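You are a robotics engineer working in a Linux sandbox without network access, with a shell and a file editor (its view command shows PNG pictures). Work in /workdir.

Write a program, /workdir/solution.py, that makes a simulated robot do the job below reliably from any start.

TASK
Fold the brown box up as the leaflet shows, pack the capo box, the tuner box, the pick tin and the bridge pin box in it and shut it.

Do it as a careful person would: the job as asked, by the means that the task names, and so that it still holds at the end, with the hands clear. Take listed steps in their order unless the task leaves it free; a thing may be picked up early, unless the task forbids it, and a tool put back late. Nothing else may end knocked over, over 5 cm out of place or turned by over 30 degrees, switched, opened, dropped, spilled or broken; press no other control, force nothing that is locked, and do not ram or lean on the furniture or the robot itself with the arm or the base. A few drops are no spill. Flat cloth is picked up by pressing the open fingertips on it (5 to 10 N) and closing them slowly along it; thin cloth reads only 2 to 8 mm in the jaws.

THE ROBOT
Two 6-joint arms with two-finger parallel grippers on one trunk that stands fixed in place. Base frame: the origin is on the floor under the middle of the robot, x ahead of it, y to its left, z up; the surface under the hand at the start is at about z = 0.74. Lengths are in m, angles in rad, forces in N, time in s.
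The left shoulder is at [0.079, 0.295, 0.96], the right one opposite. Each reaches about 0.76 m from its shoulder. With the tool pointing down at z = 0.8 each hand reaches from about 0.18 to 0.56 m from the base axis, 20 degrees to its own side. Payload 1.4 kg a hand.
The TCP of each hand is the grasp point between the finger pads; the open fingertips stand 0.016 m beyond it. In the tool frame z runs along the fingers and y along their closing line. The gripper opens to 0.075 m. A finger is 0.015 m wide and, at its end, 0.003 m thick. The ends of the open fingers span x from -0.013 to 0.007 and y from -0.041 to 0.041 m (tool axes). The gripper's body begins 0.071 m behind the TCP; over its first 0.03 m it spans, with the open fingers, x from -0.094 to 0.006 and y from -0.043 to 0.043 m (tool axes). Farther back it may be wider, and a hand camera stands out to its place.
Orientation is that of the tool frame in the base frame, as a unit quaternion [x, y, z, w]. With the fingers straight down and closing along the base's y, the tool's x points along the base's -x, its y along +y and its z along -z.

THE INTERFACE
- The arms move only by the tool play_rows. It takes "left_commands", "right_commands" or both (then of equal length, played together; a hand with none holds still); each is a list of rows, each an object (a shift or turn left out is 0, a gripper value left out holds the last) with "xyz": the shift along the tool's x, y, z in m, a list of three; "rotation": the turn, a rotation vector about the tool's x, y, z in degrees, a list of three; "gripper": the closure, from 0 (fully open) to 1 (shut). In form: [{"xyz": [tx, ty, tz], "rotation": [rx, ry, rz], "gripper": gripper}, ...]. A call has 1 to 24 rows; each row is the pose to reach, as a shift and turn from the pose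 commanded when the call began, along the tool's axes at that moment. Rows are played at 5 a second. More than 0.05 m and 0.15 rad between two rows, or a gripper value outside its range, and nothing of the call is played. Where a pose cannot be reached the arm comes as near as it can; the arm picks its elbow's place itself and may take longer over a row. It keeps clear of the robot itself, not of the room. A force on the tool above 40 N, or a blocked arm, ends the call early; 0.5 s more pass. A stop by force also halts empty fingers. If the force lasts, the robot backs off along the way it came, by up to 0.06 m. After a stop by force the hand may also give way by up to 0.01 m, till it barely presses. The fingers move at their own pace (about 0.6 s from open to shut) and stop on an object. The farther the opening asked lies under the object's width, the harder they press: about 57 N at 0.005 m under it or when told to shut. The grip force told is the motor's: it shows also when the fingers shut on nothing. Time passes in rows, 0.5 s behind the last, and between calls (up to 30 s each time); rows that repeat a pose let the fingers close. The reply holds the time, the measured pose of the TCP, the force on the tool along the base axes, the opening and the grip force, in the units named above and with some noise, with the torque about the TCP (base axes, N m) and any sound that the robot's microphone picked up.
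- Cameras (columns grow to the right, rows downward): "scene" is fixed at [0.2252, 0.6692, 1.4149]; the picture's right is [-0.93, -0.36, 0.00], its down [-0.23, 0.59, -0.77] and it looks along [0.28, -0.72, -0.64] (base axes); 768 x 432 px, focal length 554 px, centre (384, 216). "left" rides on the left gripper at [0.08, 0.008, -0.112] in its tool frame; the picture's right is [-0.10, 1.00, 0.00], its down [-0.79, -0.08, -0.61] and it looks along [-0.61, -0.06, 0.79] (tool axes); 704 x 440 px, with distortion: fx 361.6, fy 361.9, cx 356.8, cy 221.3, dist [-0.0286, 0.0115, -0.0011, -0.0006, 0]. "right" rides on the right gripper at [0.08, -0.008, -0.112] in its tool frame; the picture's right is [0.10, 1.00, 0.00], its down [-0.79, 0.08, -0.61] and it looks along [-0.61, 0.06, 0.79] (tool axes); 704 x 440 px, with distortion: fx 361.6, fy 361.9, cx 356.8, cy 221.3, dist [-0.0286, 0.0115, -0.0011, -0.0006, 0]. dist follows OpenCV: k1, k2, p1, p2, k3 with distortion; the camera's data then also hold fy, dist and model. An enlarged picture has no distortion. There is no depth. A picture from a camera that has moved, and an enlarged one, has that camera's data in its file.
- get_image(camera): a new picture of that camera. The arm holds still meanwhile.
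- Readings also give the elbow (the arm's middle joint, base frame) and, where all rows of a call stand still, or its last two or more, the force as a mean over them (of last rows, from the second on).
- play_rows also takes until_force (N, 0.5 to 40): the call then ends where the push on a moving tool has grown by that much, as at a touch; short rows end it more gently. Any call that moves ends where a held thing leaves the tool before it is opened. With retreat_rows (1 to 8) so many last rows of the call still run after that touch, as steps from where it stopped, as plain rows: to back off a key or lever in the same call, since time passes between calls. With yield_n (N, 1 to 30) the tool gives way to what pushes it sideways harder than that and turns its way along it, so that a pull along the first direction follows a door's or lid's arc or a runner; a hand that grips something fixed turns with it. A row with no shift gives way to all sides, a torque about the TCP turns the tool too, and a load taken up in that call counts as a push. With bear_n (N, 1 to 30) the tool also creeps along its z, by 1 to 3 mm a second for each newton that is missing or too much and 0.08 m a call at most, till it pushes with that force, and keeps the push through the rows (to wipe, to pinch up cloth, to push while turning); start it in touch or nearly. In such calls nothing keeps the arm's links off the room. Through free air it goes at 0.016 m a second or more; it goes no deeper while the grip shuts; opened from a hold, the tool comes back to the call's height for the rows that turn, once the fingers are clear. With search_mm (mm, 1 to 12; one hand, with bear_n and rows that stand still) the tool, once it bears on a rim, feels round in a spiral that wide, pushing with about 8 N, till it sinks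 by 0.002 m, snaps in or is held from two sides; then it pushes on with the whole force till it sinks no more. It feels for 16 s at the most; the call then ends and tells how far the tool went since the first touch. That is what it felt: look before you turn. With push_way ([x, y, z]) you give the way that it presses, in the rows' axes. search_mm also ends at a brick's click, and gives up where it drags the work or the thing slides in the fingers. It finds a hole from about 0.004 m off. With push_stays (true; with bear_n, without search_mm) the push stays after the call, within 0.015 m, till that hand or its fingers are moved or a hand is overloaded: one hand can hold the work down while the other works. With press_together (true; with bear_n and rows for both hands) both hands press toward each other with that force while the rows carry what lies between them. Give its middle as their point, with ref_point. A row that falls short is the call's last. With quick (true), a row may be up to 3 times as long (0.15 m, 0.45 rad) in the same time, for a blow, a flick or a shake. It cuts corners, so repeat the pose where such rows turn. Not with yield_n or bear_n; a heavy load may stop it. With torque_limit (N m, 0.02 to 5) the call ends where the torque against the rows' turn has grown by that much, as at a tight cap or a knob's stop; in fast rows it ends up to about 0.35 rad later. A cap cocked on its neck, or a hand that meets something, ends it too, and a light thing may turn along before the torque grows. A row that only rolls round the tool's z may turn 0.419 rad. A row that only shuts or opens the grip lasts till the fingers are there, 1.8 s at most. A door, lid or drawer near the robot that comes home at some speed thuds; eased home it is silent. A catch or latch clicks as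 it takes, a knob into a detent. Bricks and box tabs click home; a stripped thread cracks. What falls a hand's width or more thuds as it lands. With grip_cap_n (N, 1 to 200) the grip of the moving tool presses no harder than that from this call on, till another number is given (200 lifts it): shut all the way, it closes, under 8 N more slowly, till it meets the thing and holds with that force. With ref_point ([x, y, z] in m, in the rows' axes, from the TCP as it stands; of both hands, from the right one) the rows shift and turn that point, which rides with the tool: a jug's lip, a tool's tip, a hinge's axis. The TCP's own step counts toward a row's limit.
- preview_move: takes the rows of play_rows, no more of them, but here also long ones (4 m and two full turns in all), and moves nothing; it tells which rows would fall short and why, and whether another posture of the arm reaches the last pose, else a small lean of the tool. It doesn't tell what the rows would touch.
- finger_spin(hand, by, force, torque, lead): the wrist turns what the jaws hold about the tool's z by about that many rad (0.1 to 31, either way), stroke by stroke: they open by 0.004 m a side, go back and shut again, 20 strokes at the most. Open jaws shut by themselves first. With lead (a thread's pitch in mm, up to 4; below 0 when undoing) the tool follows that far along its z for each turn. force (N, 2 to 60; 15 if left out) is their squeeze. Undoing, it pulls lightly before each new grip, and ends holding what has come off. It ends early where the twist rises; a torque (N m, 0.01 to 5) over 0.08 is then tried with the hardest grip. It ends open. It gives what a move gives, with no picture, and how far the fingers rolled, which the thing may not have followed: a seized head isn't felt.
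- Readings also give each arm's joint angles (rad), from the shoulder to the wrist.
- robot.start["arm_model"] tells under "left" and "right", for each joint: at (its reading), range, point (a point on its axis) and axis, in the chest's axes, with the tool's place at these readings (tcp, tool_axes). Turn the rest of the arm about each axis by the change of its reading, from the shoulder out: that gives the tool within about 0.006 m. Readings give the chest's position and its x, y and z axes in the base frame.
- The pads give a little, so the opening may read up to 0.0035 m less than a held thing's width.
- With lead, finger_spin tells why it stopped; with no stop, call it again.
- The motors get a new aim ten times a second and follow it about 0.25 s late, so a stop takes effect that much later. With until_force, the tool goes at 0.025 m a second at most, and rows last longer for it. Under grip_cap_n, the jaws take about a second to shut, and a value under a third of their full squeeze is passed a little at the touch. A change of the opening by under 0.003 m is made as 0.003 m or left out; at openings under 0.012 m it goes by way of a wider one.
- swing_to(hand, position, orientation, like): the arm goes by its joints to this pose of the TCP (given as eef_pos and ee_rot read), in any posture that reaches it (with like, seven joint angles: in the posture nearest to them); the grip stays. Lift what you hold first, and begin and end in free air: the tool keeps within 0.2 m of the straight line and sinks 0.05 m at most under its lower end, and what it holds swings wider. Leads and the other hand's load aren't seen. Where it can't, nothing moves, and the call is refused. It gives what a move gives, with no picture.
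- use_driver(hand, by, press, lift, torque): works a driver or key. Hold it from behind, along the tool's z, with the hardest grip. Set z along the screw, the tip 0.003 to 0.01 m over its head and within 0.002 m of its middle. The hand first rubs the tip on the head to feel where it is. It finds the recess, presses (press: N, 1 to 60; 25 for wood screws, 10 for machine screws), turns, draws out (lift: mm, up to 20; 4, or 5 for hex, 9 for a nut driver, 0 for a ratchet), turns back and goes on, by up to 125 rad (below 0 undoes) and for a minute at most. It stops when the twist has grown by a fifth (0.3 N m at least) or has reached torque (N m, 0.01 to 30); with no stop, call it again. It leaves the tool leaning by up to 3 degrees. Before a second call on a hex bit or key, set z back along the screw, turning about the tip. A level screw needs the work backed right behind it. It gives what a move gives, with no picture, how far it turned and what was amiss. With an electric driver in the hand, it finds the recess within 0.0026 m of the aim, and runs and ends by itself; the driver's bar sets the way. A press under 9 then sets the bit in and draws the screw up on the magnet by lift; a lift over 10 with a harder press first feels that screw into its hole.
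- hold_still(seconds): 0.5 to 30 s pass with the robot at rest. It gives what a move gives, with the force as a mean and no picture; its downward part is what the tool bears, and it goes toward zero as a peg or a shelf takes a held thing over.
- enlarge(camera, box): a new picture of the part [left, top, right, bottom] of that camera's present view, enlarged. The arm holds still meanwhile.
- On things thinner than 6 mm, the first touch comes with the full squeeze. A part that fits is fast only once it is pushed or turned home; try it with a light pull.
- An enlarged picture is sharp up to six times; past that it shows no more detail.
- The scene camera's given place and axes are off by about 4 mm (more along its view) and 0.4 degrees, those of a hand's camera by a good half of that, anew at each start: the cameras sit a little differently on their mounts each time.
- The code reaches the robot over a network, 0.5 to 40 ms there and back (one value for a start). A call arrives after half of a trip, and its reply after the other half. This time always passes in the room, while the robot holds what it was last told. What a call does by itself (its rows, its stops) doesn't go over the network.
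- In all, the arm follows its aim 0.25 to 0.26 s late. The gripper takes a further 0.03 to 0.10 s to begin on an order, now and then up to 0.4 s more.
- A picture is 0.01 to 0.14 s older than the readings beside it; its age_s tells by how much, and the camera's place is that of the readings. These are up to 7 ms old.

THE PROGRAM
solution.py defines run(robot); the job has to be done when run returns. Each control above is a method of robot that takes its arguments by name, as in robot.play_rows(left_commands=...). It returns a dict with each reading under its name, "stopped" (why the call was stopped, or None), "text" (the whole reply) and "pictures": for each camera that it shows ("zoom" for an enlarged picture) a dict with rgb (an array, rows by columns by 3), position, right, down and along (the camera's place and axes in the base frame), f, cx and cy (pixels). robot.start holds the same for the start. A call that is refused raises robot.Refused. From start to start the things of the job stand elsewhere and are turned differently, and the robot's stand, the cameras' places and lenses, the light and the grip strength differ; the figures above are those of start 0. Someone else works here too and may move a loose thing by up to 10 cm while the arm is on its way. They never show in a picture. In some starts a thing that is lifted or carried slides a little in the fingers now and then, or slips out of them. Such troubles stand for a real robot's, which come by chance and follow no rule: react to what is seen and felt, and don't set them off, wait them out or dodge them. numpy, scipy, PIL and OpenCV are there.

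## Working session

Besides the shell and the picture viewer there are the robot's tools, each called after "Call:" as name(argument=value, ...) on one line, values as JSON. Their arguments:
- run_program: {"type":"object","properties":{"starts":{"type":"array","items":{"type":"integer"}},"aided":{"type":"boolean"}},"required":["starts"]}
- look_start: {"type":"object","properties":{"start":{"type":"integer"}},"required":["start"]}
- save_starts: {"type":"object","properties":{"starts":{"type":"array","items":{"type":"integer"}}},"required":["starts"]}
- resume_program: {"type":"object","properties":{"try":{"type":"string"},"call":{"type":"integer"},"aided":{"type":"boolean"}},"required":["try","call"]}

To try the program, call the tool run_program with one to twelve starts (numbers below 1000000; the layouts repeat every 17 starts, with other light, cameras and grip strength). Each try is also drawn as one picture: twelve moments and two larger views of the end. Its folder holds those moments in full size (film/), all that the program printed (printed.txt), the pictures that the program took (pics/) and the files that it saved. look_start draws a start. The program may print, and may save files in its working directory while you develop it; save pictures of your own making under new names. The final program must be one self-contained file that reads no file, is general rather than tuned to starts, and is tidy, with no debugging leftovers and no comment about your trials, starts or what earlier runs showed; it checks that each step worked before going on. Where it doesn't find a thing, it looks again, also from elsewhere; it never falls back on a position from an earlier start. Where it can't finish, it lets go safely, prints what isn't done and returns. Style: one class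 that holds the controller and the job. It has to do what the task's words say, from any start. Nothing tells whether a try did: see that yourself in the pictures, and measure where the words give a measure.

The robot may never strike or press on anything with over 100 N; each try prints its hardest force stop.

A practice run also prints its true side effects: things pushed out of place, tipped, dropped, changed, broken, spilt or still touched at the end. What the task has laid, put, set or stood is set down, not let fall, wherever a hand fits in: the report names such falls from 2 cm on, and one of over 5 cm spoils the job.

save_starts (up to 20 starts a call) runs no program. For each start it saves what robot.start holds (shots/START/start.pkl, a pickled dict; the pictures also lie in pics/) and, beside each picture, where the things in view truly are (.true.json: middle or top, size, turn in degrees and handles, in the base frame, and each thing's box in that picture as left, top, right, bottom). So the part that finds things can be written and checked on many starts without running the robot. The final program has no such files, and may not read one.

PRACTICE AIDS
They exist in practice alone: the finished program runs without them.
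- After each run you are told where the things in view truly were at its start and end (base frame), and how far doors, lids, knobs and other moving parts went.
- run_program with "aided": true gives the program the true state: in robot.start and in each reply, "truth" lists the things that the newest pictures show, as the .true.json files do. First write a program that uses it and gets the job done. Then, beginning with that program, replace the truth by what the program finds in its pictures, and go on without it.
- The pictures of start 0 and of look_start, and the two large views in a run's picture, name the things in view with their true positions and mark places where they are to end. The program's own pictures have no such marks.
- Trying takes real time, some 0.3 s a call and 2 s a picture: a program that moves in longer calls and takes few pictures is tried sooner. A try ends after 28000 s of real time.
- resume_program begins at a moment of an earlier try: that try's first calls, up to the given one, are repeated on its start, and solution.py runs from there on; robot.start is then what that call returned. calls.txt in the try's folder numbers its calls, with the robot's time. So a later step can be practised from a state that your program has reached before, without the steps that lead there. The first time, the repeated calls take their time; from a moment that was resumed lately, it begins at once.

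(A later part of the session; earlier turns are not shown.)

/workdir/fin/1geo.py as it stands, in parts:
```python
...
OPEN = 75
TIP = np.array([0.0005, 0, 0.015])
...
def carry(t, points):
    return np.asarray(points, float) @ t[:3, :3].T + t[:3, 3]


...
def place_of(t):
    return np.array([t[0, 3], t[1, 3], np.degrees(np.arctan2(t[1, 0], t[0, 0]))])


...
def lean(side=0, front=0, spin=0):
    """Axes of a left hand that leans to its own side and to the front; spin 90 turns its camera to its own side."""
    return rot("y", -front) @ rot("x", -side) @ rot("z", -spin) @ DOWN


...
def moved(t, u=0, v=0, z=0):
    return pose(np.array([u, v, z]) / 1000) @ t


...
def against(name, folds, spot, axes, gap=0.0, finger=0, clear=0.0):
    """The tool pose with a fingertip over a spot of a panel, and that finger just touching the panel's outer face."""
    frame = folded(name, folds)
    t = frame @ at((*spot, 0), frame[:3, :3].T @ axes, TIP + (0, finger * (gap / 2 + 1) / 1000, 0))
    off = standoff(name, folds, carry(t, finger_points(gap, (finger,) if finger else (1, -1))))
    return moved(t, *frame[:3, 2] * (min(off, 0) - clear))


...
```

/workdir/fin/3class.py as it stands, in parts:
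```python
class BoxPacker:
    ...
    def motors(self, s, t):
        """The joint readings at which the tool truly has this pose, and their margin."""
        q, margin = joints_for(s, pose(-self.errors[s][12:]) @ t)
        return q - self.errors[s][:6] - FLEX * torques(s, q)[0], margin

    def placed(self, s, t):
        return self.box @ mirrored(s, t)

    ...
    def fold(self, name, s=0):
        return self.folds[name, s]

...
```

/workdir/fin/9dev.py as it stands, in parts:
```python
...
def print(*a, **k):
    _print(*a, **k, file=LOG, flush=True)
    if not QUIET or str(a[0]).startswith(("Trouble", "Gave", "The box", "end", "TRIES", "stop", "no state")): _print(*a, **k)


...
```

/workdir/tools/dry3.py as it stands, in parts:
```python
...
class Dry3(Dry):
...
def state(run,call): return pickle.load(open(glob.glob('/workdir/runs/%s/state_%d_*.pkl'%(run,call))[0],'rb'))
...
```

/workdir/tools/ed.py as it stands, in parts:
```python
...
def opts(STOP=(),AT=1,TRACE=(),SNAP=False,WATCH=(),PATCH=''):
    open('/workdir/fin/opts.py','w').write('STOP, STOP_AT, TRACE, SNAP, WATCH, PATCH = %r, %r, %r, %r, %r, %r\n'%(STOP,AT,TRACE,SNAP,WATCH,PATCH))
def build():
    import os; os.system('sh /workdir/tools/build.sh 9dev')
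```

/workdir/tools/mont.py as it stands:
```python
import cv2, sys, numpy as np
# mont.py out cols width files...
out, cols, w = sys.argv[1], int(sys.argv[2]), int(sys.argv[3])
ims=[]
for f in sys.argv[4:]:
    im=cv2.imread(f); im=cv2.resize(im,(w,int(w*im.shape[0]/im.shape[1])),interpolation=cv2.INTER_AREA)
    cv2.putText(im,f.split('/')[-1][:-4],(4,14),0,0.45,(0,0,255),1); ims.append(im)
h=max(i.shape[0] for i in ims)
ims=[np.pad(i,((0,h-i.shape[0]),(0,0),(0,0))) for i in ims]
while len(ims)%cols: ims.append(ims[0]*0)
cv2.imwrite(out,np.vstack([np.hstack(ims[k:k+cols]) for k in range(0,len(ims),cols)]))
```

View /workdir/runs/118_start48/pics/003_scene.png

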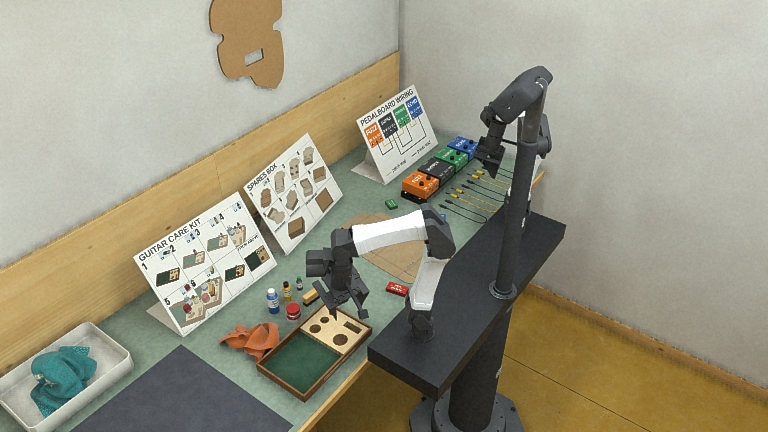

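```bash
cd /workdir; tail -32 runs/118_start45/log.txt | cut -c1-220; echo ------; tail -40 runs/118_start46/log.txt | cut -c1-220
```

```text
  look[405] t=681 box 399 -25 1 off -2 7 1 inner=110(95) back=32 lid=40 tuck=49 Lwing=96(93) Rwing=89
== shutting the lid +1
   >> call 410 t=688.5 stopped: stopped in row 7 (left hand): the force on the tool passed its limit at 40 N (the readings are from after the 
Trouble with shutting the lid: stopped in row 7 (left hand): the force on the tool passed its limit at 40 N (the readings are from after the stop); the commanded pose is now the measured one
  look[417] t=705 box 399 -25 1 off -2 7 1 inner=111(95) back=31 lid=40 tuck=49 Lwing=98(93) Rwing=89
== shutting the lid +1
   >> call 422 t=712.2 stopped: stopped in row 7 (left hand): the force on the tool passed its limit at 40 N (the readings are from after the 
Trouble with shutting the lid: stopped in row 7 (left hand): the force on the tool passed its limit at 40 N (the readings are from after the stop); the commanded pose is now the measured one
  look[429] t=728 box 398 -25 1 off -3 7 1 inner=112(95) back=32 lid=40 tuck=49 Lwing=100(93) Rwing=90
== shutting the lid +1
   >> call 434 t=736.0 stopped: stopped in row 8 (left hand): the force on the tool passed its limit at 40 N (the readings are from after the 
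Trouble with shutting the lid: stopped in row 8 (left hand): the force on the tool passed its limit at 40 N (the readings are from after the stop); the commanded pose is now the measured one
  look[441] t=753 box 398 -25 1 off -3 7 1 inner=113(95) back=31 lid=40 tuck=49 Lwing=102(93) Rwing=89
== shutting the lid +1
   >> call 446 t=760.4 stopped: stopped in row 7 (left hand): the force on the tool passed its limit at 40 N (the readings are from after the 
Trouble with shutting the lid: stopped in row 7 (left hand): the force on the tool passed its limit at 40 N (the readings are from after the stop); the commanded pose is now the measured one
  look[453] t=776 box 399 -25 1 off -2 7 1 top=74(84) inner=114(95) back=31 lid=40 tuck=49 Lwing=103(93) Rwing=89
== shutting the lid +1
   >> call 458 t=784.3 stopped: stopped in row 7 (left hand): the force on the tool passed its limit at 40 N (the readings are from after the 
Trouble with shutting the lid: stopped in row 7 (left hand): the force on the tool passed its limit at 40 N (the readings are from after the stop); the commanded pose is now the measured one
  look[465] t=801 box 398 -24 1 off -3 8 1 top=73(84) inner=114(95) back=32 lid=40 tuck=49 Lwing=104(93) Rwing=90
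== shutting the lid +1
   >> call 470 t=808.2 stopped: stopped in row 7 (left hand): the force on the tool passed its limit at 40 N (the readings are from after the 
Trouble with shutting the lid: stopped in row 7 (left hand): the force on the tool passed its limit at 40 N (the readings are from after the stop); the commanded pose is now the measured one
  look[477] t=825 box 398 -24 1 off -3 8 1 top=73(84) inner=115(95) back=32 lid=40 tuck=49 Lwing=105(93) Rwing=89
== shutting the lid +1
   >> call 482 t=832.4 stopped: stopped in row 8 (left hand): the force on the tool passed its limit at 40 N (the readings are from after the 
Trouble with shutting the lid: stopped in row 8 (left hand): the force on the tool passed its limit at 40 N (the readings are from after the stop); the commanded pose is now the measured one
  look[489] t=849 box 399 -25 1 off -2 7 1 top=72(84) inner=116(95) back=31 lid=40 tuck=49 Lwing=106(93) Rwing=89
Gave up: shutting the lid failed again and again. Not done: shutting the lid
end c492 t=849 box 401 -32 z741 yaw 0 tilt 0 Rside=90 Lside=90 Lwing=93 Rwing=90 Rfear=90 Lfear=90 top=84 Lbear=86 Rbear=85 inner=95
TRIES {'shutting the lid': 8} troubles ('shutting the lid', 'shutting the lid', 'shutting the lid', 'shutting the lid', 'shutting the lid', 'shutting the lid', 'shutting the lid', 'shutting the lid')
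------
  look[379] t=634 box 394 -31 -0 off -5 10 2 top=106(84)
== shutting the lid +1
  look[407] t=672 box 373 -34 -0 off -5 9 2 top=108(84) back=51 lid=48 tuck=88(38) Lwing=91(88) Rwing=93
== shutting the lid +1
  look[436] t=709 box 349 -36 -0 off -5 9 2 top=108(84) back=51 lid=50 tuck=87(38) Lwing=88 Rwing=88(91)
== shutting the lid +1
  look[460] t=742 box 326 -40 0 off -5 8 1 top=109(83) back=52 lid=49 tuck=87(33) Lwing=85(88) Rwing=88(91)
== shutting the lid +1
   >> call 465 t=747.0 right hand out of reach, approached as far as the arm can: row 4 (row 4: the arm would meet the robot's body; short by 0.006 m and 0.0 rad)
Trouble with shutting the lid: a pose was out of reach
   >> call 469 t=755.2 right hand out of reach, approached as far as the arm can: row 9 (row 9: the arm would meet the robot's body; short by 0.01 m and 0.0 rad)
   >> call 470 t=756.7 right hand out of reach, approached as far as the arm can: row 4 (row 4: the arm would meet the robot's body; short by 0.01 m and 0.017 rad)
  look[472] t=761 box 327 -40 0 off -4 8 1 top=109(83) back=53 lid=49(51) tuck=109(33) Lwing=83(88) Rwing=95(91)
== shutting the lid +1
   >> call 477 t=765.7 right hand out of reach, approached as far as the arm can: row 5 (row 5: the arm would meet the robot's body; short by 0.007 m and 0.0 rad)
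Trouble with shutting the lid: a pose was out of reach
   >> call 481 t=773.8 right hand out of reach, approached as far as the arm can: row 8 (row 8: the arm would meet the robot's body; short by 0.003 m and 0.0 rad)
   >> call 482 t=775.2 right hand out of reach, approached as far as the arm can: row 4 (row 4: the arm would meet the robot's body; short by 0.012 m and 0.017 rad)
  look[484] t=779 box 328 -64 -10 off -2 7 2 top=111(83) inner=78(96) back=53 lid=45(49) tuck=34 Lwing=84(88) Rwing=84(91)
== shutting the lid +1
   >> call 489 t=784.3 right hand out of reach, approached as far as the arm can: row 5 (row 5: the arm would meet the robot's body; short by 0.004 m and 0.0 rad)
Trouble with shutting the lid: a pose was out of reach
   >> call 493 t=791.8 right hand out of reach, approached as far as the arm can: row 5 (row 5: the arm would meet the robot's body; short by 0.012 m and 0.0 rad)
   >> call 494 t=793.3 right hand out of reach, approached as far as the arm can: row 5 (row 5: the arm would meet the robot's body; short by 0.01 m and 0.0 rad)
  look[496] t=797 box 326 -85 -21 off -3 8 2 top=110(83) inner=79(96) back=46 lid=42 tuck=33 Lwing=83(88) Rwing=80(91)
== shutting the lid +1
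   >> call 501 t=805.4 stopped: stopped in row 6 (left hand): the force on the tool passed its limit at 40 N (the readings are from after the 
Trouble with shutting the lid: stopped in row 6 (left hand): the force on the tool passed its limit at 40 N (the readings are from after the stop); the commanded pose is now the measured one
   >> call 503 t=807.9 right hand out of reach, approached as far as the arm can: row 4 (row 4: the arm would meet the robot's body; short by 0.005 m and 0.0 rad)
   >> call 506 t=815.8 right hand out of reach, approached as far as the arm can: row 1 (row 1: the arm would meet the robot's body; short by 0.004 m and 0.0 rad)
  look[508] t=820 box 327 -85 -21 off -2 8 2 top=109(83) inner=80(96) back=47 lid=41(43) tuck=34 Lwing=86(88) Rwing=75(91)
== shutting the lid +1
   >> call 513 t=828.0 stopped: stopped in row 6 (left hand): the force on the tool passed its limit at 40 N (the readings are from after the 
Trouble with shutting the lid: stopped in row 6 (left hand): the force on the tool passed its limit at 40 N (the readings are from after the stop); the commanded pose is now the measured one
   >> call 515 t=830.2 right hand out of reach, approached as far as the arm can: row 4 (row 4: the arm would meet the robot's body; short by 0.007 m and 0.017 rad)
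   >> call 518 t=838.1 right hand out of reach, approached as far as the arm can: row 4 (row 4: the arm would meet the robot's body; short by 0.012 m and 0.017 rad)
   >> call 521 t=839.7 right hand out of reach, approached as far as the arm can: row 1 (row 1: the arm would meet the robot's body; short by 0.028 m and 0.017 rad)
Gave up: a pose was out of reach. Not done: shutting the lid
end c521 t=840 box 329 -93 z741 yaw -23 tilt 0 top=83 front=89 inner=96 Lfear=90 Rside=90 Lside=90 Rbear=86 Lbear=88 back=44 Rwing=91
TRIES {'shutting the lid': 8} troubles ('shutting the lid', 'shutting the lid', 'shutting the lid', 'shutting the lid', 'shutting the lid')
```

```bash
cd /workdir; for r in 118_start49 118_start35 118_start38 118_start50; do echo $r; tail -8 runs/$r/log.txt | cut -c1-220; done; cat tools/dry3.py
```

```text
118_start49
   inspect pick tin [-29.  43.  90.] True true [-29.  42.  11.  90.   0.]
   inspect bridge pin box [-28. -44.  91.] True true [-29. -46.  11.  90.   0.]
  look[388] t=642 box 396 -32 0 off -3 -5 -1 top=61(84)
== shutting the lid +1
  look[413] t=679 box 393 -33 1 off -2 -5 -1 top=60(84) back=88 lid=92 tuck=88 Lwing=93(90) Rwing=96(90)
The box is folded, packed and shut.
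end c416 t=679 box 395 -28 z741 yaw 2 tilt 0 Rwing=90 Rside=89 Lwing=90 Lside=89 Rfear=90 Lfear=90 top=84 lid=93 Lbear=89 Rbear=89
TRIES {} troubles ()
118_start35
   inspect pick tin [-30.  47.  91.] True true [-31.  44.  11.  90.   0.]
   inspect bridge pin box [-24. -41.  91.] True true [-25. -44.  11.  91.   0.]
  look[395] t=670 box 393 2 1 off -4 -4 -0 top=63(84)
== shutting the lid -1
  look[421] t=708 box 389 3 -0 off -4 -4 -0 top=63(84) back=89 lid=91(94) tuck=88(86) Lwing=69(88) Rwing=95(88)
The box is folded, packed and shut.
end c424 t=708 box 393 7 z741 yaw 0 tilt 0 Lwing=88 Lside=89 Rwing=88 Rside=89 Lfear=90 Rfear=90 top=84 lid=94 Lbear=90 Rbear=89 tuck=86 inner=95
TRIES {'packing the pick tin': 3, 'packing the bridge pin box': 2} troubles ('packing the bridge pin box',)
118_start38
   inspect pick tin [27. 43. 92.] True true [26. 41. 11. 90.  0.]
   inspect bridge pin box [-27. -43.  91.] True true [-28. -45.  11.  90.   0.]
  look[418] t=683 box 391 37 -5 off -4 -7 -1 top=64(84)
== shutting the lid -1
  look[447] t=724 box 390 37 -5 off -4 -7 -1 top=63(84) back=88 lid=92 tuck=88 Lwing=98(90) Rwing=90
The box is folded, packed and shut.
end c450 t=724 box 394 44 z741 yaw -4 tilt 0 Rwing=88 Lwing=90 Rside=89 Lside=89 Lfear=90 Rfear=90 top=84 Rbear=89 lid=93 tuck=86
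TRIES {'packing the pick tin': 2} troubles ('packing the pick tin',)
118_start50
   inspect pick tin [20. 44. 92.] True true [20. 43. 11. 89.  0.]
   inspect bridge pin box [-29. -45.  90.] True true [-30. -46.  11.  89.   0.]
  look[400] t=674 box 387 -14 -1 off -5 2 -0 top=67(84)
== shutting the lid +1
  look[423] t=709 box 384 -16 -1 off -5 2 0 top=65(83) back=89 lid=91 tuck=88 Lwing=96(91) Rwing=92
The box is folded, packed and shut.
end c426 t=709 box 389 -18 z741 yaw -1 tilt 0 Rwing=91 Rside=89 Lwing=91 Lside=90 Rfear=90 Lfear=90 top=83 lid=93 Rbear=89 tuck=87 Lbear=89
TRIES {'the lid': 2} troubles ('the lid',)
# dry run from a saved state, with the true commands (aim): least clearance per line
import sys, pickle, glob, numpy as np
sys.path.insert(0,'/workdir/tools')
from dry2 import *
class Dry3(Dry):
    def __init__(s,keep=None,box=None):
        super().__init__(box or (0.38,0,0)); s.lines={}
        if keep:
            for k in ('box','folds','errors','things','clicks','table_edge'): setattr(s,k,keep[k])
            for h in HAND: s.goal[h]=s.placed(h,s.lookout(h)); s.now[h]=s.goal[h]
    aim=BoxPacker.aim
    def note(s,k,v,*info):
        super().note(k,v,*info)
        if k in('arms','plate'): s.lines[k,s.line]=min(v,s.lines.get((k,s.line),9))
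    def tight(s,arms=0.02,plate=0.006): return ' '.join('%s@%s=%.0f'%(k,l,1000*v) for (k,l),v in s.lines.items() if v<dict(arms=arms,plate=plate)[k])
def state(run,call): return pickle.load(open(glob.glob('/workdir/runs/%s/state_%d_*.pkl'%(run,call))[0],'rb'))
if __name__=='__main__':
    d=Dry3(state(sys.argv[1],int(sys.argv[2]))); getattr(d,sys.argv[3])(int(sys.argv[4])); print(d.tight())
```

```bash
cd /workdir; cp -r fin tmp/fin_v3; python3 - <<'E'
import sys; sys.path.insert(0,'/workdir/tools')
from ed import *
opts({'shutting':2},1,('shutting',),True,('back','lid','tuck','wing'))
build()
E
grep -n "def shut" solution.py
```

```text
1214:    def shut(self, s):
1416:    def shutting_steps(self):
```

Call:
resume_program(try="118_start46", call=379, aided=true)

```text
start 46: the program ran to its end; ended at 673 s after 46 calls; force stops 0; side effects: none; picture: runs/119_start46/film.png
truly, at the start (base frame, m): brown box middle [0.356, -0.105, 0.741], turned -104.0 degrees; capo box middle [0.281, 0.127, 0.749], turned 48.0 degrees; brown box inside top [0.357, -0.106, 0.743], turned -104.0 degrees; tuner box middle [0.546, -0.325, 0.749], turned -154.0 degrees; pick tin middle [0.37, 0.141, 0.748], turned 20.0 degrees; bridge pin box middle [0.361, -0.372, 0.748], turned -145.0 degrees; brown box left front ear middle [0.292, 0.024, 0.741], turned to -0.0 degrees (shut 90.0, open 0.0); brown box wall top middle [0.242, -0.076, 0.741], turned to -0.0 degrees (shut 90.0, open 0.0); brown box left side middle [0.383, 0.0, 0.741], turned to 0.0 degrees (shut 90.0, open 0.0); brown box front wall middle [0.267, -0.082, 0.741], turned to -0.0 degrees (shut 90.0, open 0.0); brown box inner wall middle [0.217, -0.07, 0.741], turned to 0.0 degrees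 (shut 90.0, open 0.0); brown box right side middle [0.328, -0.211, 0.741], turned to 0.0 degrees (shut 90.0, open 0.0); brown box right front ear middle [0.237, -0.187, 0.741], turned to -0.0 degrees (shut 90.0, open 0.0); brown box right back ear middle [0.417, -0.234, 0.741], turned to 0.0 degrees (shut 90.0, open 0.0); brown box left back ear middle [0.471, -0.023, 0.741], turned to 0.0 degrees (shut 90.0, open 0.0); brown box back wall middle [0.445, -0.128, 0.741], turned to -0.0 degrees (shut 90.0, open 0.0)
truly, at the end (base frame, m): brown box middle [0.374, -0.041, 0.741], turned -91.0 degrees; capo box middle [0.346, -0.004, 0.752], turned -92.0 degrees; brown box inside top [0.376, -0.041, 0.743], turned -91.0 degrees; tuner box middle [0.398, -0.077, 0.752], turned -90.0 degrees; pick tin middle [0.398, 0.005, 0.751], turned -92.0 degrees; bridge pin box middle [0.347, -0.087, 0.751], turned -91.0 degrees; brown box right lid wing middle [0.443, -0.124, 0.839], turned to 91.6 degrees (shut 90.0, open 0.0); brown box left lid wing middle [0.447, 0.04, 0.839], turned to 88.3 degrees (shut 90.0, open 0.0); brown box lid flap middle [0.438, -0.042, 0.914], turned to 38.7 degrees (shut 90.0, open 0.0); brown box right side middle [0.372, -0.127, 0.764], turned to 89.8 degrees (shut 90.0, open 0.0); brown box left side middle [0.376, 0.046, 0.764], turned to 90.5 degrees (shut 90.0, open 0.0); brown box right front ear middle [0.307, -0.097, 0.764], turned to 89.6 degrees (shut 90.0, open 0.0); brown box lid middle [0.462, -0.043, 0.839], turned to 49.6 degrees (shut 90.0, open 0.0); brown box left front ear middle [0.31, 0.019, 0.764], turned to 89.6 degrees (shut 90.0, open 0.0); brown box right back ear middle [0.44, -0.103, 0.764], turned to 86.7 degrees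 (shut 90.0, open 0.0); brown box wall top middle [0.308, -0.039, 0.787], turned to 84.1 degrees (shut 90.0, open 0.0)
truly, parts that move: brown box left front ear turns from 90 (shut) to 0 (open) degrees: -0 at the start, -77.9 to 167 on the way, 89.6 at the end; brown box wall top turns from 90 (shut) to 0 (open) degrees: -0 at the start, -1.1 to 85.8 on the way, 84.1 at the end; brown box left side turns from 90 (shut) to 0 (open) degrees: 0 at the start, 0 to 160.7 on the way, 90.5 at the end; brown box front wall turns from 90 (shut) to 0 (open) degrees: -0 at the start, -5.6 to 90.7 on the way, 89.4 at the end; brown box inner wall turns from 90 (shut) to 0 (open) degrees: 0 at the start, -1.2 to 137.9 on the way, 94.9 at the end; brown box right side turns from 90 (shut) to 0 (open) degrees: 0 at the start, 0 to 160.5 on the way, 89.8 at the end; brown box right front ear turns from 90 (shut) to 0 (open) degrees: -0 at the start, -77.4 to 159.6 on the way, 89.6 at the end; brown box right back ear turns from 90 (shut) to 0 (open) degrees: 0 at the start, -77.4 to 165.9 on the way, 86.7 at the end
. -0. -3.] gap 75.0 | r tip [-73.   1.  37.] err [0. 1. 1.] gap 0.0
  shut:1224 c396 t=650 box 398 -40 z741 yaw -1 tilt 0 lid=59 back=90 tuck=50
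         l tip [ 45. -16.  59.] err [-2. -1. -1.] gap 75.0 | r tip [-73.   1.  37.] err [0. 1. 1.] gap 0.0
  shut:1225 c398 t=653 box 398 -40 z741 yaw -1 tilt 0 tuck=50 lid=61 back=90 Lwing=88 Rwing=92
         l tip [ 48. -13.  58.] err [ 1.  1. -2.] gap 75.0 | r tip [-66.   3. 120.] err [-3.  3. -2.] gap 0.0
  shut:1229 c405 t=658 box 398 -40 z741 yaw -1 tilt 0 tuck=50 lid=66 back=86 Lwing=88 Rwing=92
         l tip [ 49. -15.  58.] err [ 2. -0. -2.] gap 75.0 | r tip [-65.   0. 102.] err [-2.  0. -1.] gap 0.0
  shut:1229 c407 t=659 box 398 -40 z741 yaw -1 tilt 0 tuck=53 lid=72 back=86 Lwing=88
         l tip [ 49. -13.  57.] err [ 2.  1. -2.] gap 75.0 | r tip [-65.   1.  90.] err [-2.  1. -2.] gap 0.0
  shut:1229 c409 t=660 box 398 -40 z741 yaw -1 tilt 0 tuck=58 lid=75 back=86 Lwing=88
         l tip [ 48. -14.  58.] err [ 1.  0. -2.] gap 75.0 | r tip [-61.   2.  84.] err [-4.  2. -2.] gap 0.0
  shut:1229 c411 t=662 box 381 -41 z741 yaw -1 tilt 0 tuck=50 lid=71 back=87 Lwing=88 Rwing=92
         l tip [ 33. -14.  57.] err [-14.   0.  -3.] gap 75.0 | r tip [-43.   1.  90.] err [10.  1.  6.] gap 0.0
  shut:1229 c413 t=663 box 374 -40 z741 yaw -1 tilt 0 lid=72 back=89 tuck=50 Lwing=88 Rwing=92
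         l tip [ 23. -13.  50.] err [-21.   0.  -7.] gap 75.0 | r tip [-38.  -3.  81.] err [20. -3. 16.] gap 0.0
  shut:1229 c415 t=664 box 374 -40 z741 yaw -1 tilt 0 lid=82 back=90 tuck=49
         l tip [ 19. -10.  45.] err [-22.   1.  -8.] gap 75.0 | r tip [-39.  -3.  64.] err [22. -3. 17.] gap 0.0
  shut:1230 c417 t=666 box 374 -40 z741 yaw -1 tilt 0 back=87 tuck=42 lid=83
         l tip [31. -9. 42.] err [-10.   1. -12.] gap 75.0 | r tip [-80.  -2.  86.] err [ 2. -2. -1.] gap 0.0
  shut:1231 c419 t=668 box 374 -40 z741 yaw -1 tilt 0 lid=89 tuck=24 back=88 Rwing=92
         l tip [ 38. -12.  71.] err [-3. -2. -3.] gap 75.0 | r tip [-44.   5.  56.] err [-1.  5.  3.] gap 0.0
  shut:1232 c421 t=670 box 374 -40 z741 yaw -1 tilt 0 tuck=38 lid=68 Rwing=92 Lwing=88 back=83
         l tip [ 38.  17. 117.] err [-3. -3. -6.] gap 75.0 | r tip [-40.   0. 101.] err [3. 0. 1.] gap 0.0
  look[422] t=673 box 370 -32 -0 off -4 9 1 top=107(84) back=51 lid=48 tuck=87(39) Lwing=90(88) Rwing=92
stop before shutting the lid
end c425 t=673 box 374 -41 z741 yaw -1 tilt 0 Rwing=92 Lwing=88 tuck=39 lid=50
TRIES {'shutting the lid': 2} troubles ()
```

```bash
cd /workdir; head -16 runs/119_start46/log.txt | cut -c1-200; ls runs/119_start46/pics/*zoom*.png; python3 tools/mont.py /tmp/m.png 3 520 $(ls runs/119_start46/pics/*zoom*.png | sed -n '5,13p')
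```

```text
state 118_start46/state_379_631.10.pkl
  look[379] t=634 box 394 -31 -0 off -5 10 2 top=106(84)
== shutting the lid +1
  travel:749 c383 t=638 box 399 -41 z741 yaw -2 tilt 0 Lwing=87
         l tip [146. 148.  67.] err [-0. -1. -1.] gap 75.0 | r tip [-94.  -2.  97.] err [-0. -2.  0.] gap 0.0
  shut:1220 c384 t=640 box 399 -41 z741 yaw -2 tilt 0 lid=46 Lwing=87 back=38 tuck=50
         l tip [146.   6.  61.] err [-5. -2.  2.] gap 75.0 | r tip [-78.   6.  34.] err [-4.  6. -3.] gap 0.0
  shut:1222 c390 t=646 box 399 -41 z741 yaw -2 tilt 0 lid=54 Lwing=87 back=60 tuck=50
         l tip [86. 10. 76.] err [10.  1.  6.] gap 75.0 | r tip [-75.   1.  36.] err [-1.  1.  0.] gap 0.0
  shut:1224 c392 t=648 box 399 -41 z741 yaw -2 tilt 0 lid=52 back=76 Rwing=92
         l tip [ 73. -20.  70.] err [-0. -1.  6.] gap 75.0 | r tip [-74.   1.  37.] err [-1.  1.  1.] gap 0.0
  shut:1224 c394 t=649 box 398 -40 z741 yaw -2 tilt 0 lid=49 back=90 tuck=50
         l tip [ 53. -18.  62.] err [-2. -0. -3.] gap 75.0 | r tip [-73.   1.  37.] err [0. 1. 1.] gap 0.0
  shut:1224 c396 t=650 box 398 -40 z741 yaw -1 tilt 0 lid=59 back=90 tuck=50
         l tip [ 45. -16.  59.] err [-2. -1. -1.] gap 75.0 | r tip [-73.   1.  37.] err [0. 1. 1.] gap 0.0
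  shut:1225 c398 t=653 box 398 -40 z741 yaw -1 tilt 0 tuck=50 lid=61 back=90 Lwing=88 Rwing=92
runs/119_start46/pics/431_zoom.png
runs/119_start46/pics/437_zoom.png
runs/119_start46/pics/439_zoom.png
runs/119_start46/pics/441_zoom.png
runs/119_start46/pics/443_zoom.png
runs/119_start46/pics/445_zoom.png
runs/119_start46/pics/452_zoom.png
runs/119_start46/pics/454_zoom.png
runs/119_start46/pics/456_zoom.png
runs/119_start46/pics/458_zoom.png
runs/119_start46/pics/460_zoom.png
runs/119_start46/pics/462_zoom.png
runs/119_start46/pics/464_zoom.png
runs/119_start46/pics/466_zoom.png
runs/119_start46/pics/468_zoom.png
```

View /tmp/m.png

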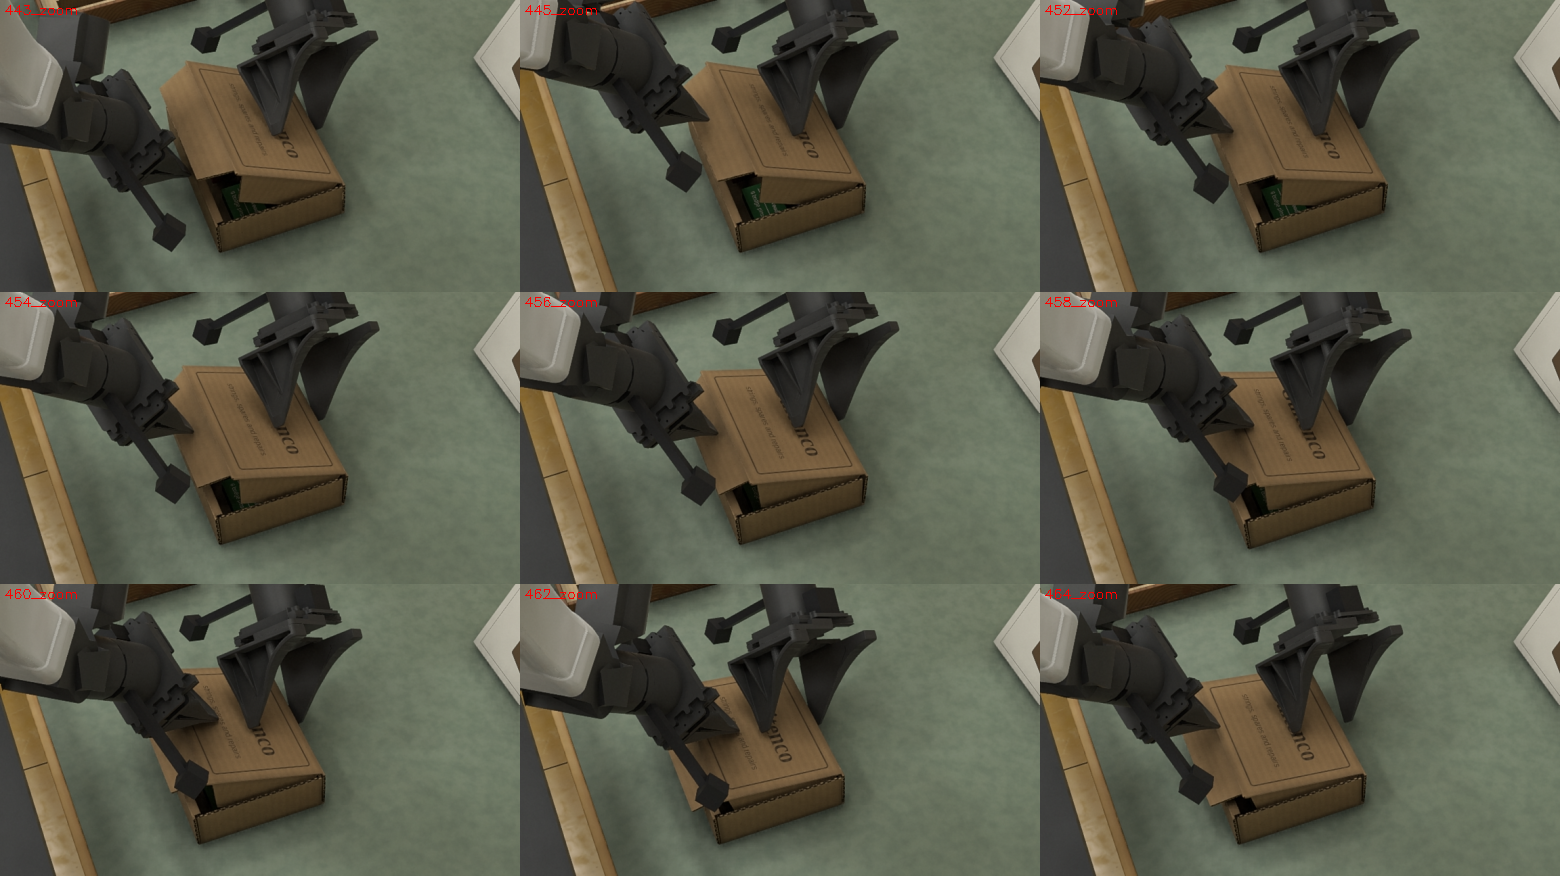

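```bash
cd /workdir; grep -n "look\[" runs/118_start45/log.txt | sed -n '8,22p' | cut -c1-200; cat tools/dry2.py
```

```text
22:  look[172] t=337 box 408 -29 6 off -2 7 1 front=91 top=86(83) inner=104(96)
24:  look[181] t=350 box 386 -25 2 off -3 7 1 
26:  look[197] t=381 box 390 -27 2 off -3 6 1 back=38 lid=50
31:  look[229] t=424 box 393 -23 1 off -3 6 1 back=44 lid=47 Lwing=94
35:  look[260] t=466 box 394 -27 1 off -3 6 1 back=48 lid=44 Lwing=93 Rwing=94(90)
37:  look[272] t=490 box 398 -27 -0 off -2 7 1 back=43 lid=43 tuck=51
39:  look[284] t=509 box 398 -26 -0 off -2 7 1 
45:  look[311] t=542 box 397 -26 -0 off -2 7 1 
52:  look[339] t=581 box 398 -25 1 off -3 7 1 inner=109(95)
60:  look[367] t=619 box 398 -25 1 off -3 7 1 inner=110(95)
69:  look[393] t=657 box 397 -25 1 off -4 7 1 inner=110(95)
73:  look[405] t=681 box 399 -25 1 off -2 7 1 inner=110(95) back=32 lid=40 tuck=49 Lwing=96(93) Rwing=89
77:  look[417] t=705 box 399 -25 1 off -2 7 1 inner=111(95) back=31 lid=40 tuck=49 Lwing=98(93) Rwing=89
81:  look[429] t=728 box 398 -25 1 off -3 7 1 inner=112(95) back=32 lid=40 tuck=49 Lwing=100(93) Rwing=90
85:  look[441] t=753 box 398 -25 1 off -3 7 1 inner=113(95) back=31 lid=40 tuck=49 Lwing=102(93) Rwing=89
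# kinematic dry run of the steps; import and call trial()
import sys, pickle, numpy as np
G={}; exec(''.join(open('/workdir/fin/%s.py'%f).read() for f in ('1geo','2poses','3class')),G); globals().update(G)
START=pickle.load(open('/workdir/shots/0/start.pkl','rb'))
LAY=[(.412,.05,6),(.463,.014,-9),(.346,.003,7),(.424,.08,10),(.331,.044,-7),(.425,.002,1),(.39,-.003,-8),(.432,.007,14),(.301,.048,-10),(.429,-.022,19),(.343,-.073,16),(.366,-.052,10),(.356,-.105,-14),(.42,-.018,-3),(.381,-.081,-5),(.355,-.131,13),(.365,-.007,-20)]
def apart(one, two):
    (a, ra), (b, rb) = one, two
    u, v, w = (a[:, 1] - a[:, 0])[:, None], (b[:, 1] - b[:, 0])[None], a[:, None, 0] - b[None, :, 0]
    uu, uv, vv, uw, vw = ((x * y).sum(-1) for x, y in ((u, u), (u, v), (v, v), (u, w), (v, w)))
    s = np.clip((uv * vw - vv * uw) / (uu * vv - uv * uv + 1e-14), 0, 1)
    t = np.clip((uv * s + vw) / vv, 0, 1)
    s = np.clip((uv * t - uw) / uu, 0, 1)
    return (np.linalg.norm(w + s[..., None] * u - t[..., None] * v, axis=-1) - ra[:, None] - rb).min()
BODY=np.array([(x, y, z) for x in (-0.094, 0.006) for y in (-0.043, 0.043) for z in (-0.071, -0.1)] + [(x, y, -0.12 + z) for x in (0.066, 0.11) for y in (-0.02, 0.02) for z in (-0.02, 0.02)])
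class Fake:
    Refused=KeyError
    start=START
class Dry(BoxPacker):
    def __init__(s,box):
        super().__init__(Fake()); s.box=lying(*box); s.t=0; s.tries=["x"]; s.reset(); s.intravel=False; s.now={}
        for h in HAND: s.goal[h]=s.placed(h,s.lookout(h)); s.now[h]=s.goal[h]; s.gap[h]=0
    def reset(s): s.w=dict(reach=(9,),j6=(9,),arms=(9,),plate=(9,),hit=(9,),low=(9,)); s.n=0
    def note(s,k,v,*info):
        if v<s.w[k][0]: s.w[k]=(v,s.line,*info)
    def joints(s,h): return joints_for(h,s.now[h])[0] if hasattr(s,'now') else super().joints(h)
    def aim(s,h,t,push,lead=0): return t
    def settle(s,*h): pass
    def holds(s,*a): pass
    def call(s,c,**k): s.t+=1.5
    def in_short_rows(s,r,g): return r,g
    def travel(s,*a):
        s.intravel=True; super().travel(*a); s.intravel=False
    def play(s,rows,gaps):
        f=sys._getframe()
        while f.f_code.co_name in('play','move','travel'): f=f.f_back
        s.line='%s:%d'%(f.f_code.co_name,f.f_lineno)
        n=len(next(iter(rows.values()))); s.t+=n/5+.5*np.ceil(n/24); fr=panel_frames(s.box,s.folds)
        for k in range(0,n):
            for h in rows: s.now[h]=rows[h][k]
            if k%2 and k<n-1: continue
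            g={h:gaps[h][k] if h in gaps else s.gap[h] for h in HAND}; Q={h:joints_for(h,s.now[h]) for h in HAND}
            s.note('arms',apart(*[shell(h,Q[h][0],g[h]) for h in HAND]))
            for h in rows:
                q,m=Q[h]; s.note('reach',m,h,q.round(2)); s.note('j6',2.059-abs(q[5]),h)
                p=carry(s.now[h],np.vstack([finger_points(g[h])[::3],BODY]))
                s.note('plate',np.maximum(p[:,0]-0.166,p[:,2]-0.875).min(),h)
                if s.intravel:
                    s.note('low',p[:,2].min()-TABLE,h)
                    for F,o,part in zip(fr,OUTLINES,PARTS):
                        l=carry(inv(F),p)*1000; i=inside(o,l)
                        if i.any(): s.note('hit',abs(l[i,2]-1.4).min()/1000,h,part)
    def look(s): s.travel(1,*(to(s.lookout(h),gap=0) for h in HAND))
def prepared(box,stage):
    d=Dry(box)
    for h in HAND:
        if stage>=1: d.expect(h,side=18)
        if stage>=2: d.expect(h,side=86,fear=-22,bear=-22)
        if stage>=3: d.expect(h,side=87,fear=85,bear=85)
        if stage>=4: d.expect(back=15,front=20,inner=59)
        if stage>=5: d.expect(front=89,top=82,inner=97); d.clicks=2
        if stage>=6: d.expect(back=45,lid=42)
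        if stage>=8: d.expect(h,wing=92)
        if stage>=9: d.expect(tuck=50)
    return d
STAGE=dict(first=0,second=1,fold_ears=2,crease_ends=3,roll_front=4,latch=5,raise_lid=5,wing1=6,wing2=7,fold_tuck=8,shut=9)
def trial(box,op,s):
    d=prepared(box,STAGE[op])
    if op=='wing2': d.expect(-s,wing=92)
    getattr(d,dict(first='fold_side',second='fold_side',wing1='fold_wing',wing2='fold_wing').get(op,op))(s); d.look()
    return d
def brief(d):
    w=d.w; return '%5.2f %4.2f %3.0f %4.0f'%(w['reach'][0],w['j6'][0],w['arms'][0]*1000,w['plate'][0]*1000)
if __name__=='__main__':
    np.set_printoptions(suppress=True)
    if sys.argv[1]=='one':
        box=[float(x) for x in sys.argv[2:5]]
        for op in sys.argv[5:] or STAGE:
            d=trial(box,op,1); print(op,'t=%.0f'%d.t,*['%s %.3f %s;'%(k,v[0],' '.join(map(str,v[1:]))) for k,v in d.w.items()])
    else:
        ops=sys.argv[1:]; print('reach j6 arms plate:',*ops)
        for k,b in enumerate(LAY): print('%2d %.3f %6.3f %3d'%(k,*b),*['| '+' / '.join(brief(trial(b,op,s)) for s in HAND) for op in ops])
```

```bash
cd /workdir; sed -n '69,73p' runs/118_start45/log.txt | cut -c1-260; python3 - <<'E'
import sys; sys.path.insert(0,'/workdir/tools')
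from dry3 import *
np.set_printoptions(suppress=True,precision=2)
for run,c in (('118_start45',393),('118_start45',405),('118_start46',379),('118_start49',388)):
    d=Dry3(state(run,c)); print(run,place_of(d.box),d.fold('back'),d.fold('lid'),d.fold('tuck'))
    b,l=d.fold('back'),d.fold('lid')
    for v,front in ((-12,0),(35,0),(35,15),(35,25)):
        t=against("lid", {"back": b, "lid": l}, (178, v), lean(57, front, 15), OPEN, -1, 8)
        print('  ',v,front,carry(t,TIP)*1000,*d.motors(1,d.placed(1,t)),'|',*d.motors(1,d.placed(1,moved(t,u=-5,v=140-(v+12),z=10))))
E
```

```text
  look[393] t=657 box 397 -25 1 off -4 7 1 inner=110(95)
== shutting the lid +1
   >> call 398 t=664.2 stopped: stopped in row 8 (left hand): the force on the tool passed its limit at 40 N (the readings are from after the 
Trouble with shutting the lid: stopped in row 8 (left hand): the force on the tool passed its limit at 40 N (the readings are from after the stop); the commanded pose is now the measured one
  look[405] t=681 box 399 -25 1 off -2 7 1 inner=110(95) back=32 lid=40 tuck=49 Lwing=96(93) Rwing=89
118_start45 [ 0.4  -0.02  1.33] 32.51324525152094 38.87991753317458 51.15266020948726
   -12 0 [173.98   8.25  42.71] [0.31 1.57 0.22 0.89 0.65 0.29] -0.12014238466242888 | [ 0.07  1.54  0.22  1.26  0.58 -0.12] -0.08541328004038062
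   35 0 [173.    55.25  43.05] [0.23 1.57 0.22 0.99 0.62 0.16] -0.087174640393054 | [ 0.07  1.54  0.22  1.26  0.58 -0.12] -0.08047900428794164
   35 15 [191.73  55.25  42.99] [0.24 1.29 0.78 0.48 0.67 0.13] 0.04022744748979179 | [ 0.07  1.23  0.85  0.69  0.6  -0.13] 0.065059539580897
   35 25 [202.18  55.25  44.48] [0.24 1.2  1.   0.21 0.71 0.09] 0.13127765648183742 | [ 0.07  1.12  1.08  0.39  0.61 -0.13] 0.17111114451253961
118_start45 [ 0.4  -0.03  1.32] 32.36805368669152 39.05364570764457 51.42102738024687
   -12 0 [174.     8.25  42.65] [0.31 1.57 0.22 0.88 0.65 0.29] -0.11734518470163546 | [ 0.07  1.54  0.22  1.26  0.58 -0.12] -0.08223725377778268
   35 0 [173.01  55.25  42.99] [0.23 1.57 0.22 0.99 0.62 0.16] -0.08422555783716146 | [ 0.07  1.54  0.22  1.26  0.58 -0.12] -0.07730883949814249
   35 15 [191.75  55.25  42.93] [0.24 1.29 0.79 0.47 0.67 0.13] 0.043064619079297706 | [ 0.07  1.22  0.86  0.68  0.6  -0.13] 0.0681687654105459
   35 25 [202.21  55.25  44.42] [0.24 1.19 1.   0.21 0.71 0.09] 0.1340348191258467 | [ 0.07  1.12  1.08  0.39  0.61 -0.13] 0.17416235586351608
118_start46 [ 0.39 -0.03 -0.28] 38.826362033990144 43.32025916069466 42.20435723702681
   -12 0 [151.02   8.25  57.93] [0.36 1.36 0.58 0.7  0.67 0.28] -0.019482671042485022 | [ 0.11  1.27  0.7   1.03  0.6  -0.15] 0.010620157605416014
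   35 0 [150.58  55.25  57.99] [0.28 1.3  0.7  0.75 0.64 0.15] 0.010791476934060573 | [ 0.11  1.27  0.7   1.02  0.6  -0.15] 0.012830081009617689
   35 15 [171.26  55.25  59.84] [0.28 1.15 0.99 0.38 0.69 0.11] 0.1272597759774899 | [ 0.11  1.09  1.04  0.61  0.62 -0.15] 0.14697931487629934
   35 25 [183.27  55.25  62.3 ] [0.28 1.08 1.15 0.15 0.73 0.08] 0.21085532123196526 | [ 0.11  1.01  1.21  0.35  0.63 -0.16] 0.24538586702785026
118_start49 [ 0.4  -0.03  0.43] 31.731238964672535 47.756807744787324 50.740365154630005
   -12 0 [159.5    8.25  51.13] [0.31 1.43 0.48 0.78 0.68 0.34] -0.0392764112831917 | [ 0.06  1.32  0.64  1.07  0.61 -0.08] -0.0038064561469342006
   35 0 [158.92  55.25  51.24] [0.23 1.35 0.63 0.81 0.65 0.21] -0.006965048195534673 | [ 0.06  1.31  0.65  1.07  0.61 -0.08] -0.0008716698657551536
   35 15 [179.18  55.25  52.55] [0.24 1.19 0.96 0.42 0.7  0.17] 0.11155385050460265 | [ 0.07  1.13  1.01  0.64  0.63 -0.09] 0.13596257889503555
   35 25 [190.84  55.25  54.72] [0.24 1.11 1.12 0.18 0.74 0.14] 0.1963282978485381 | [ 0.07  1.04  1.19  0.37  0.64 -0.09] 0.23579444285868056
```

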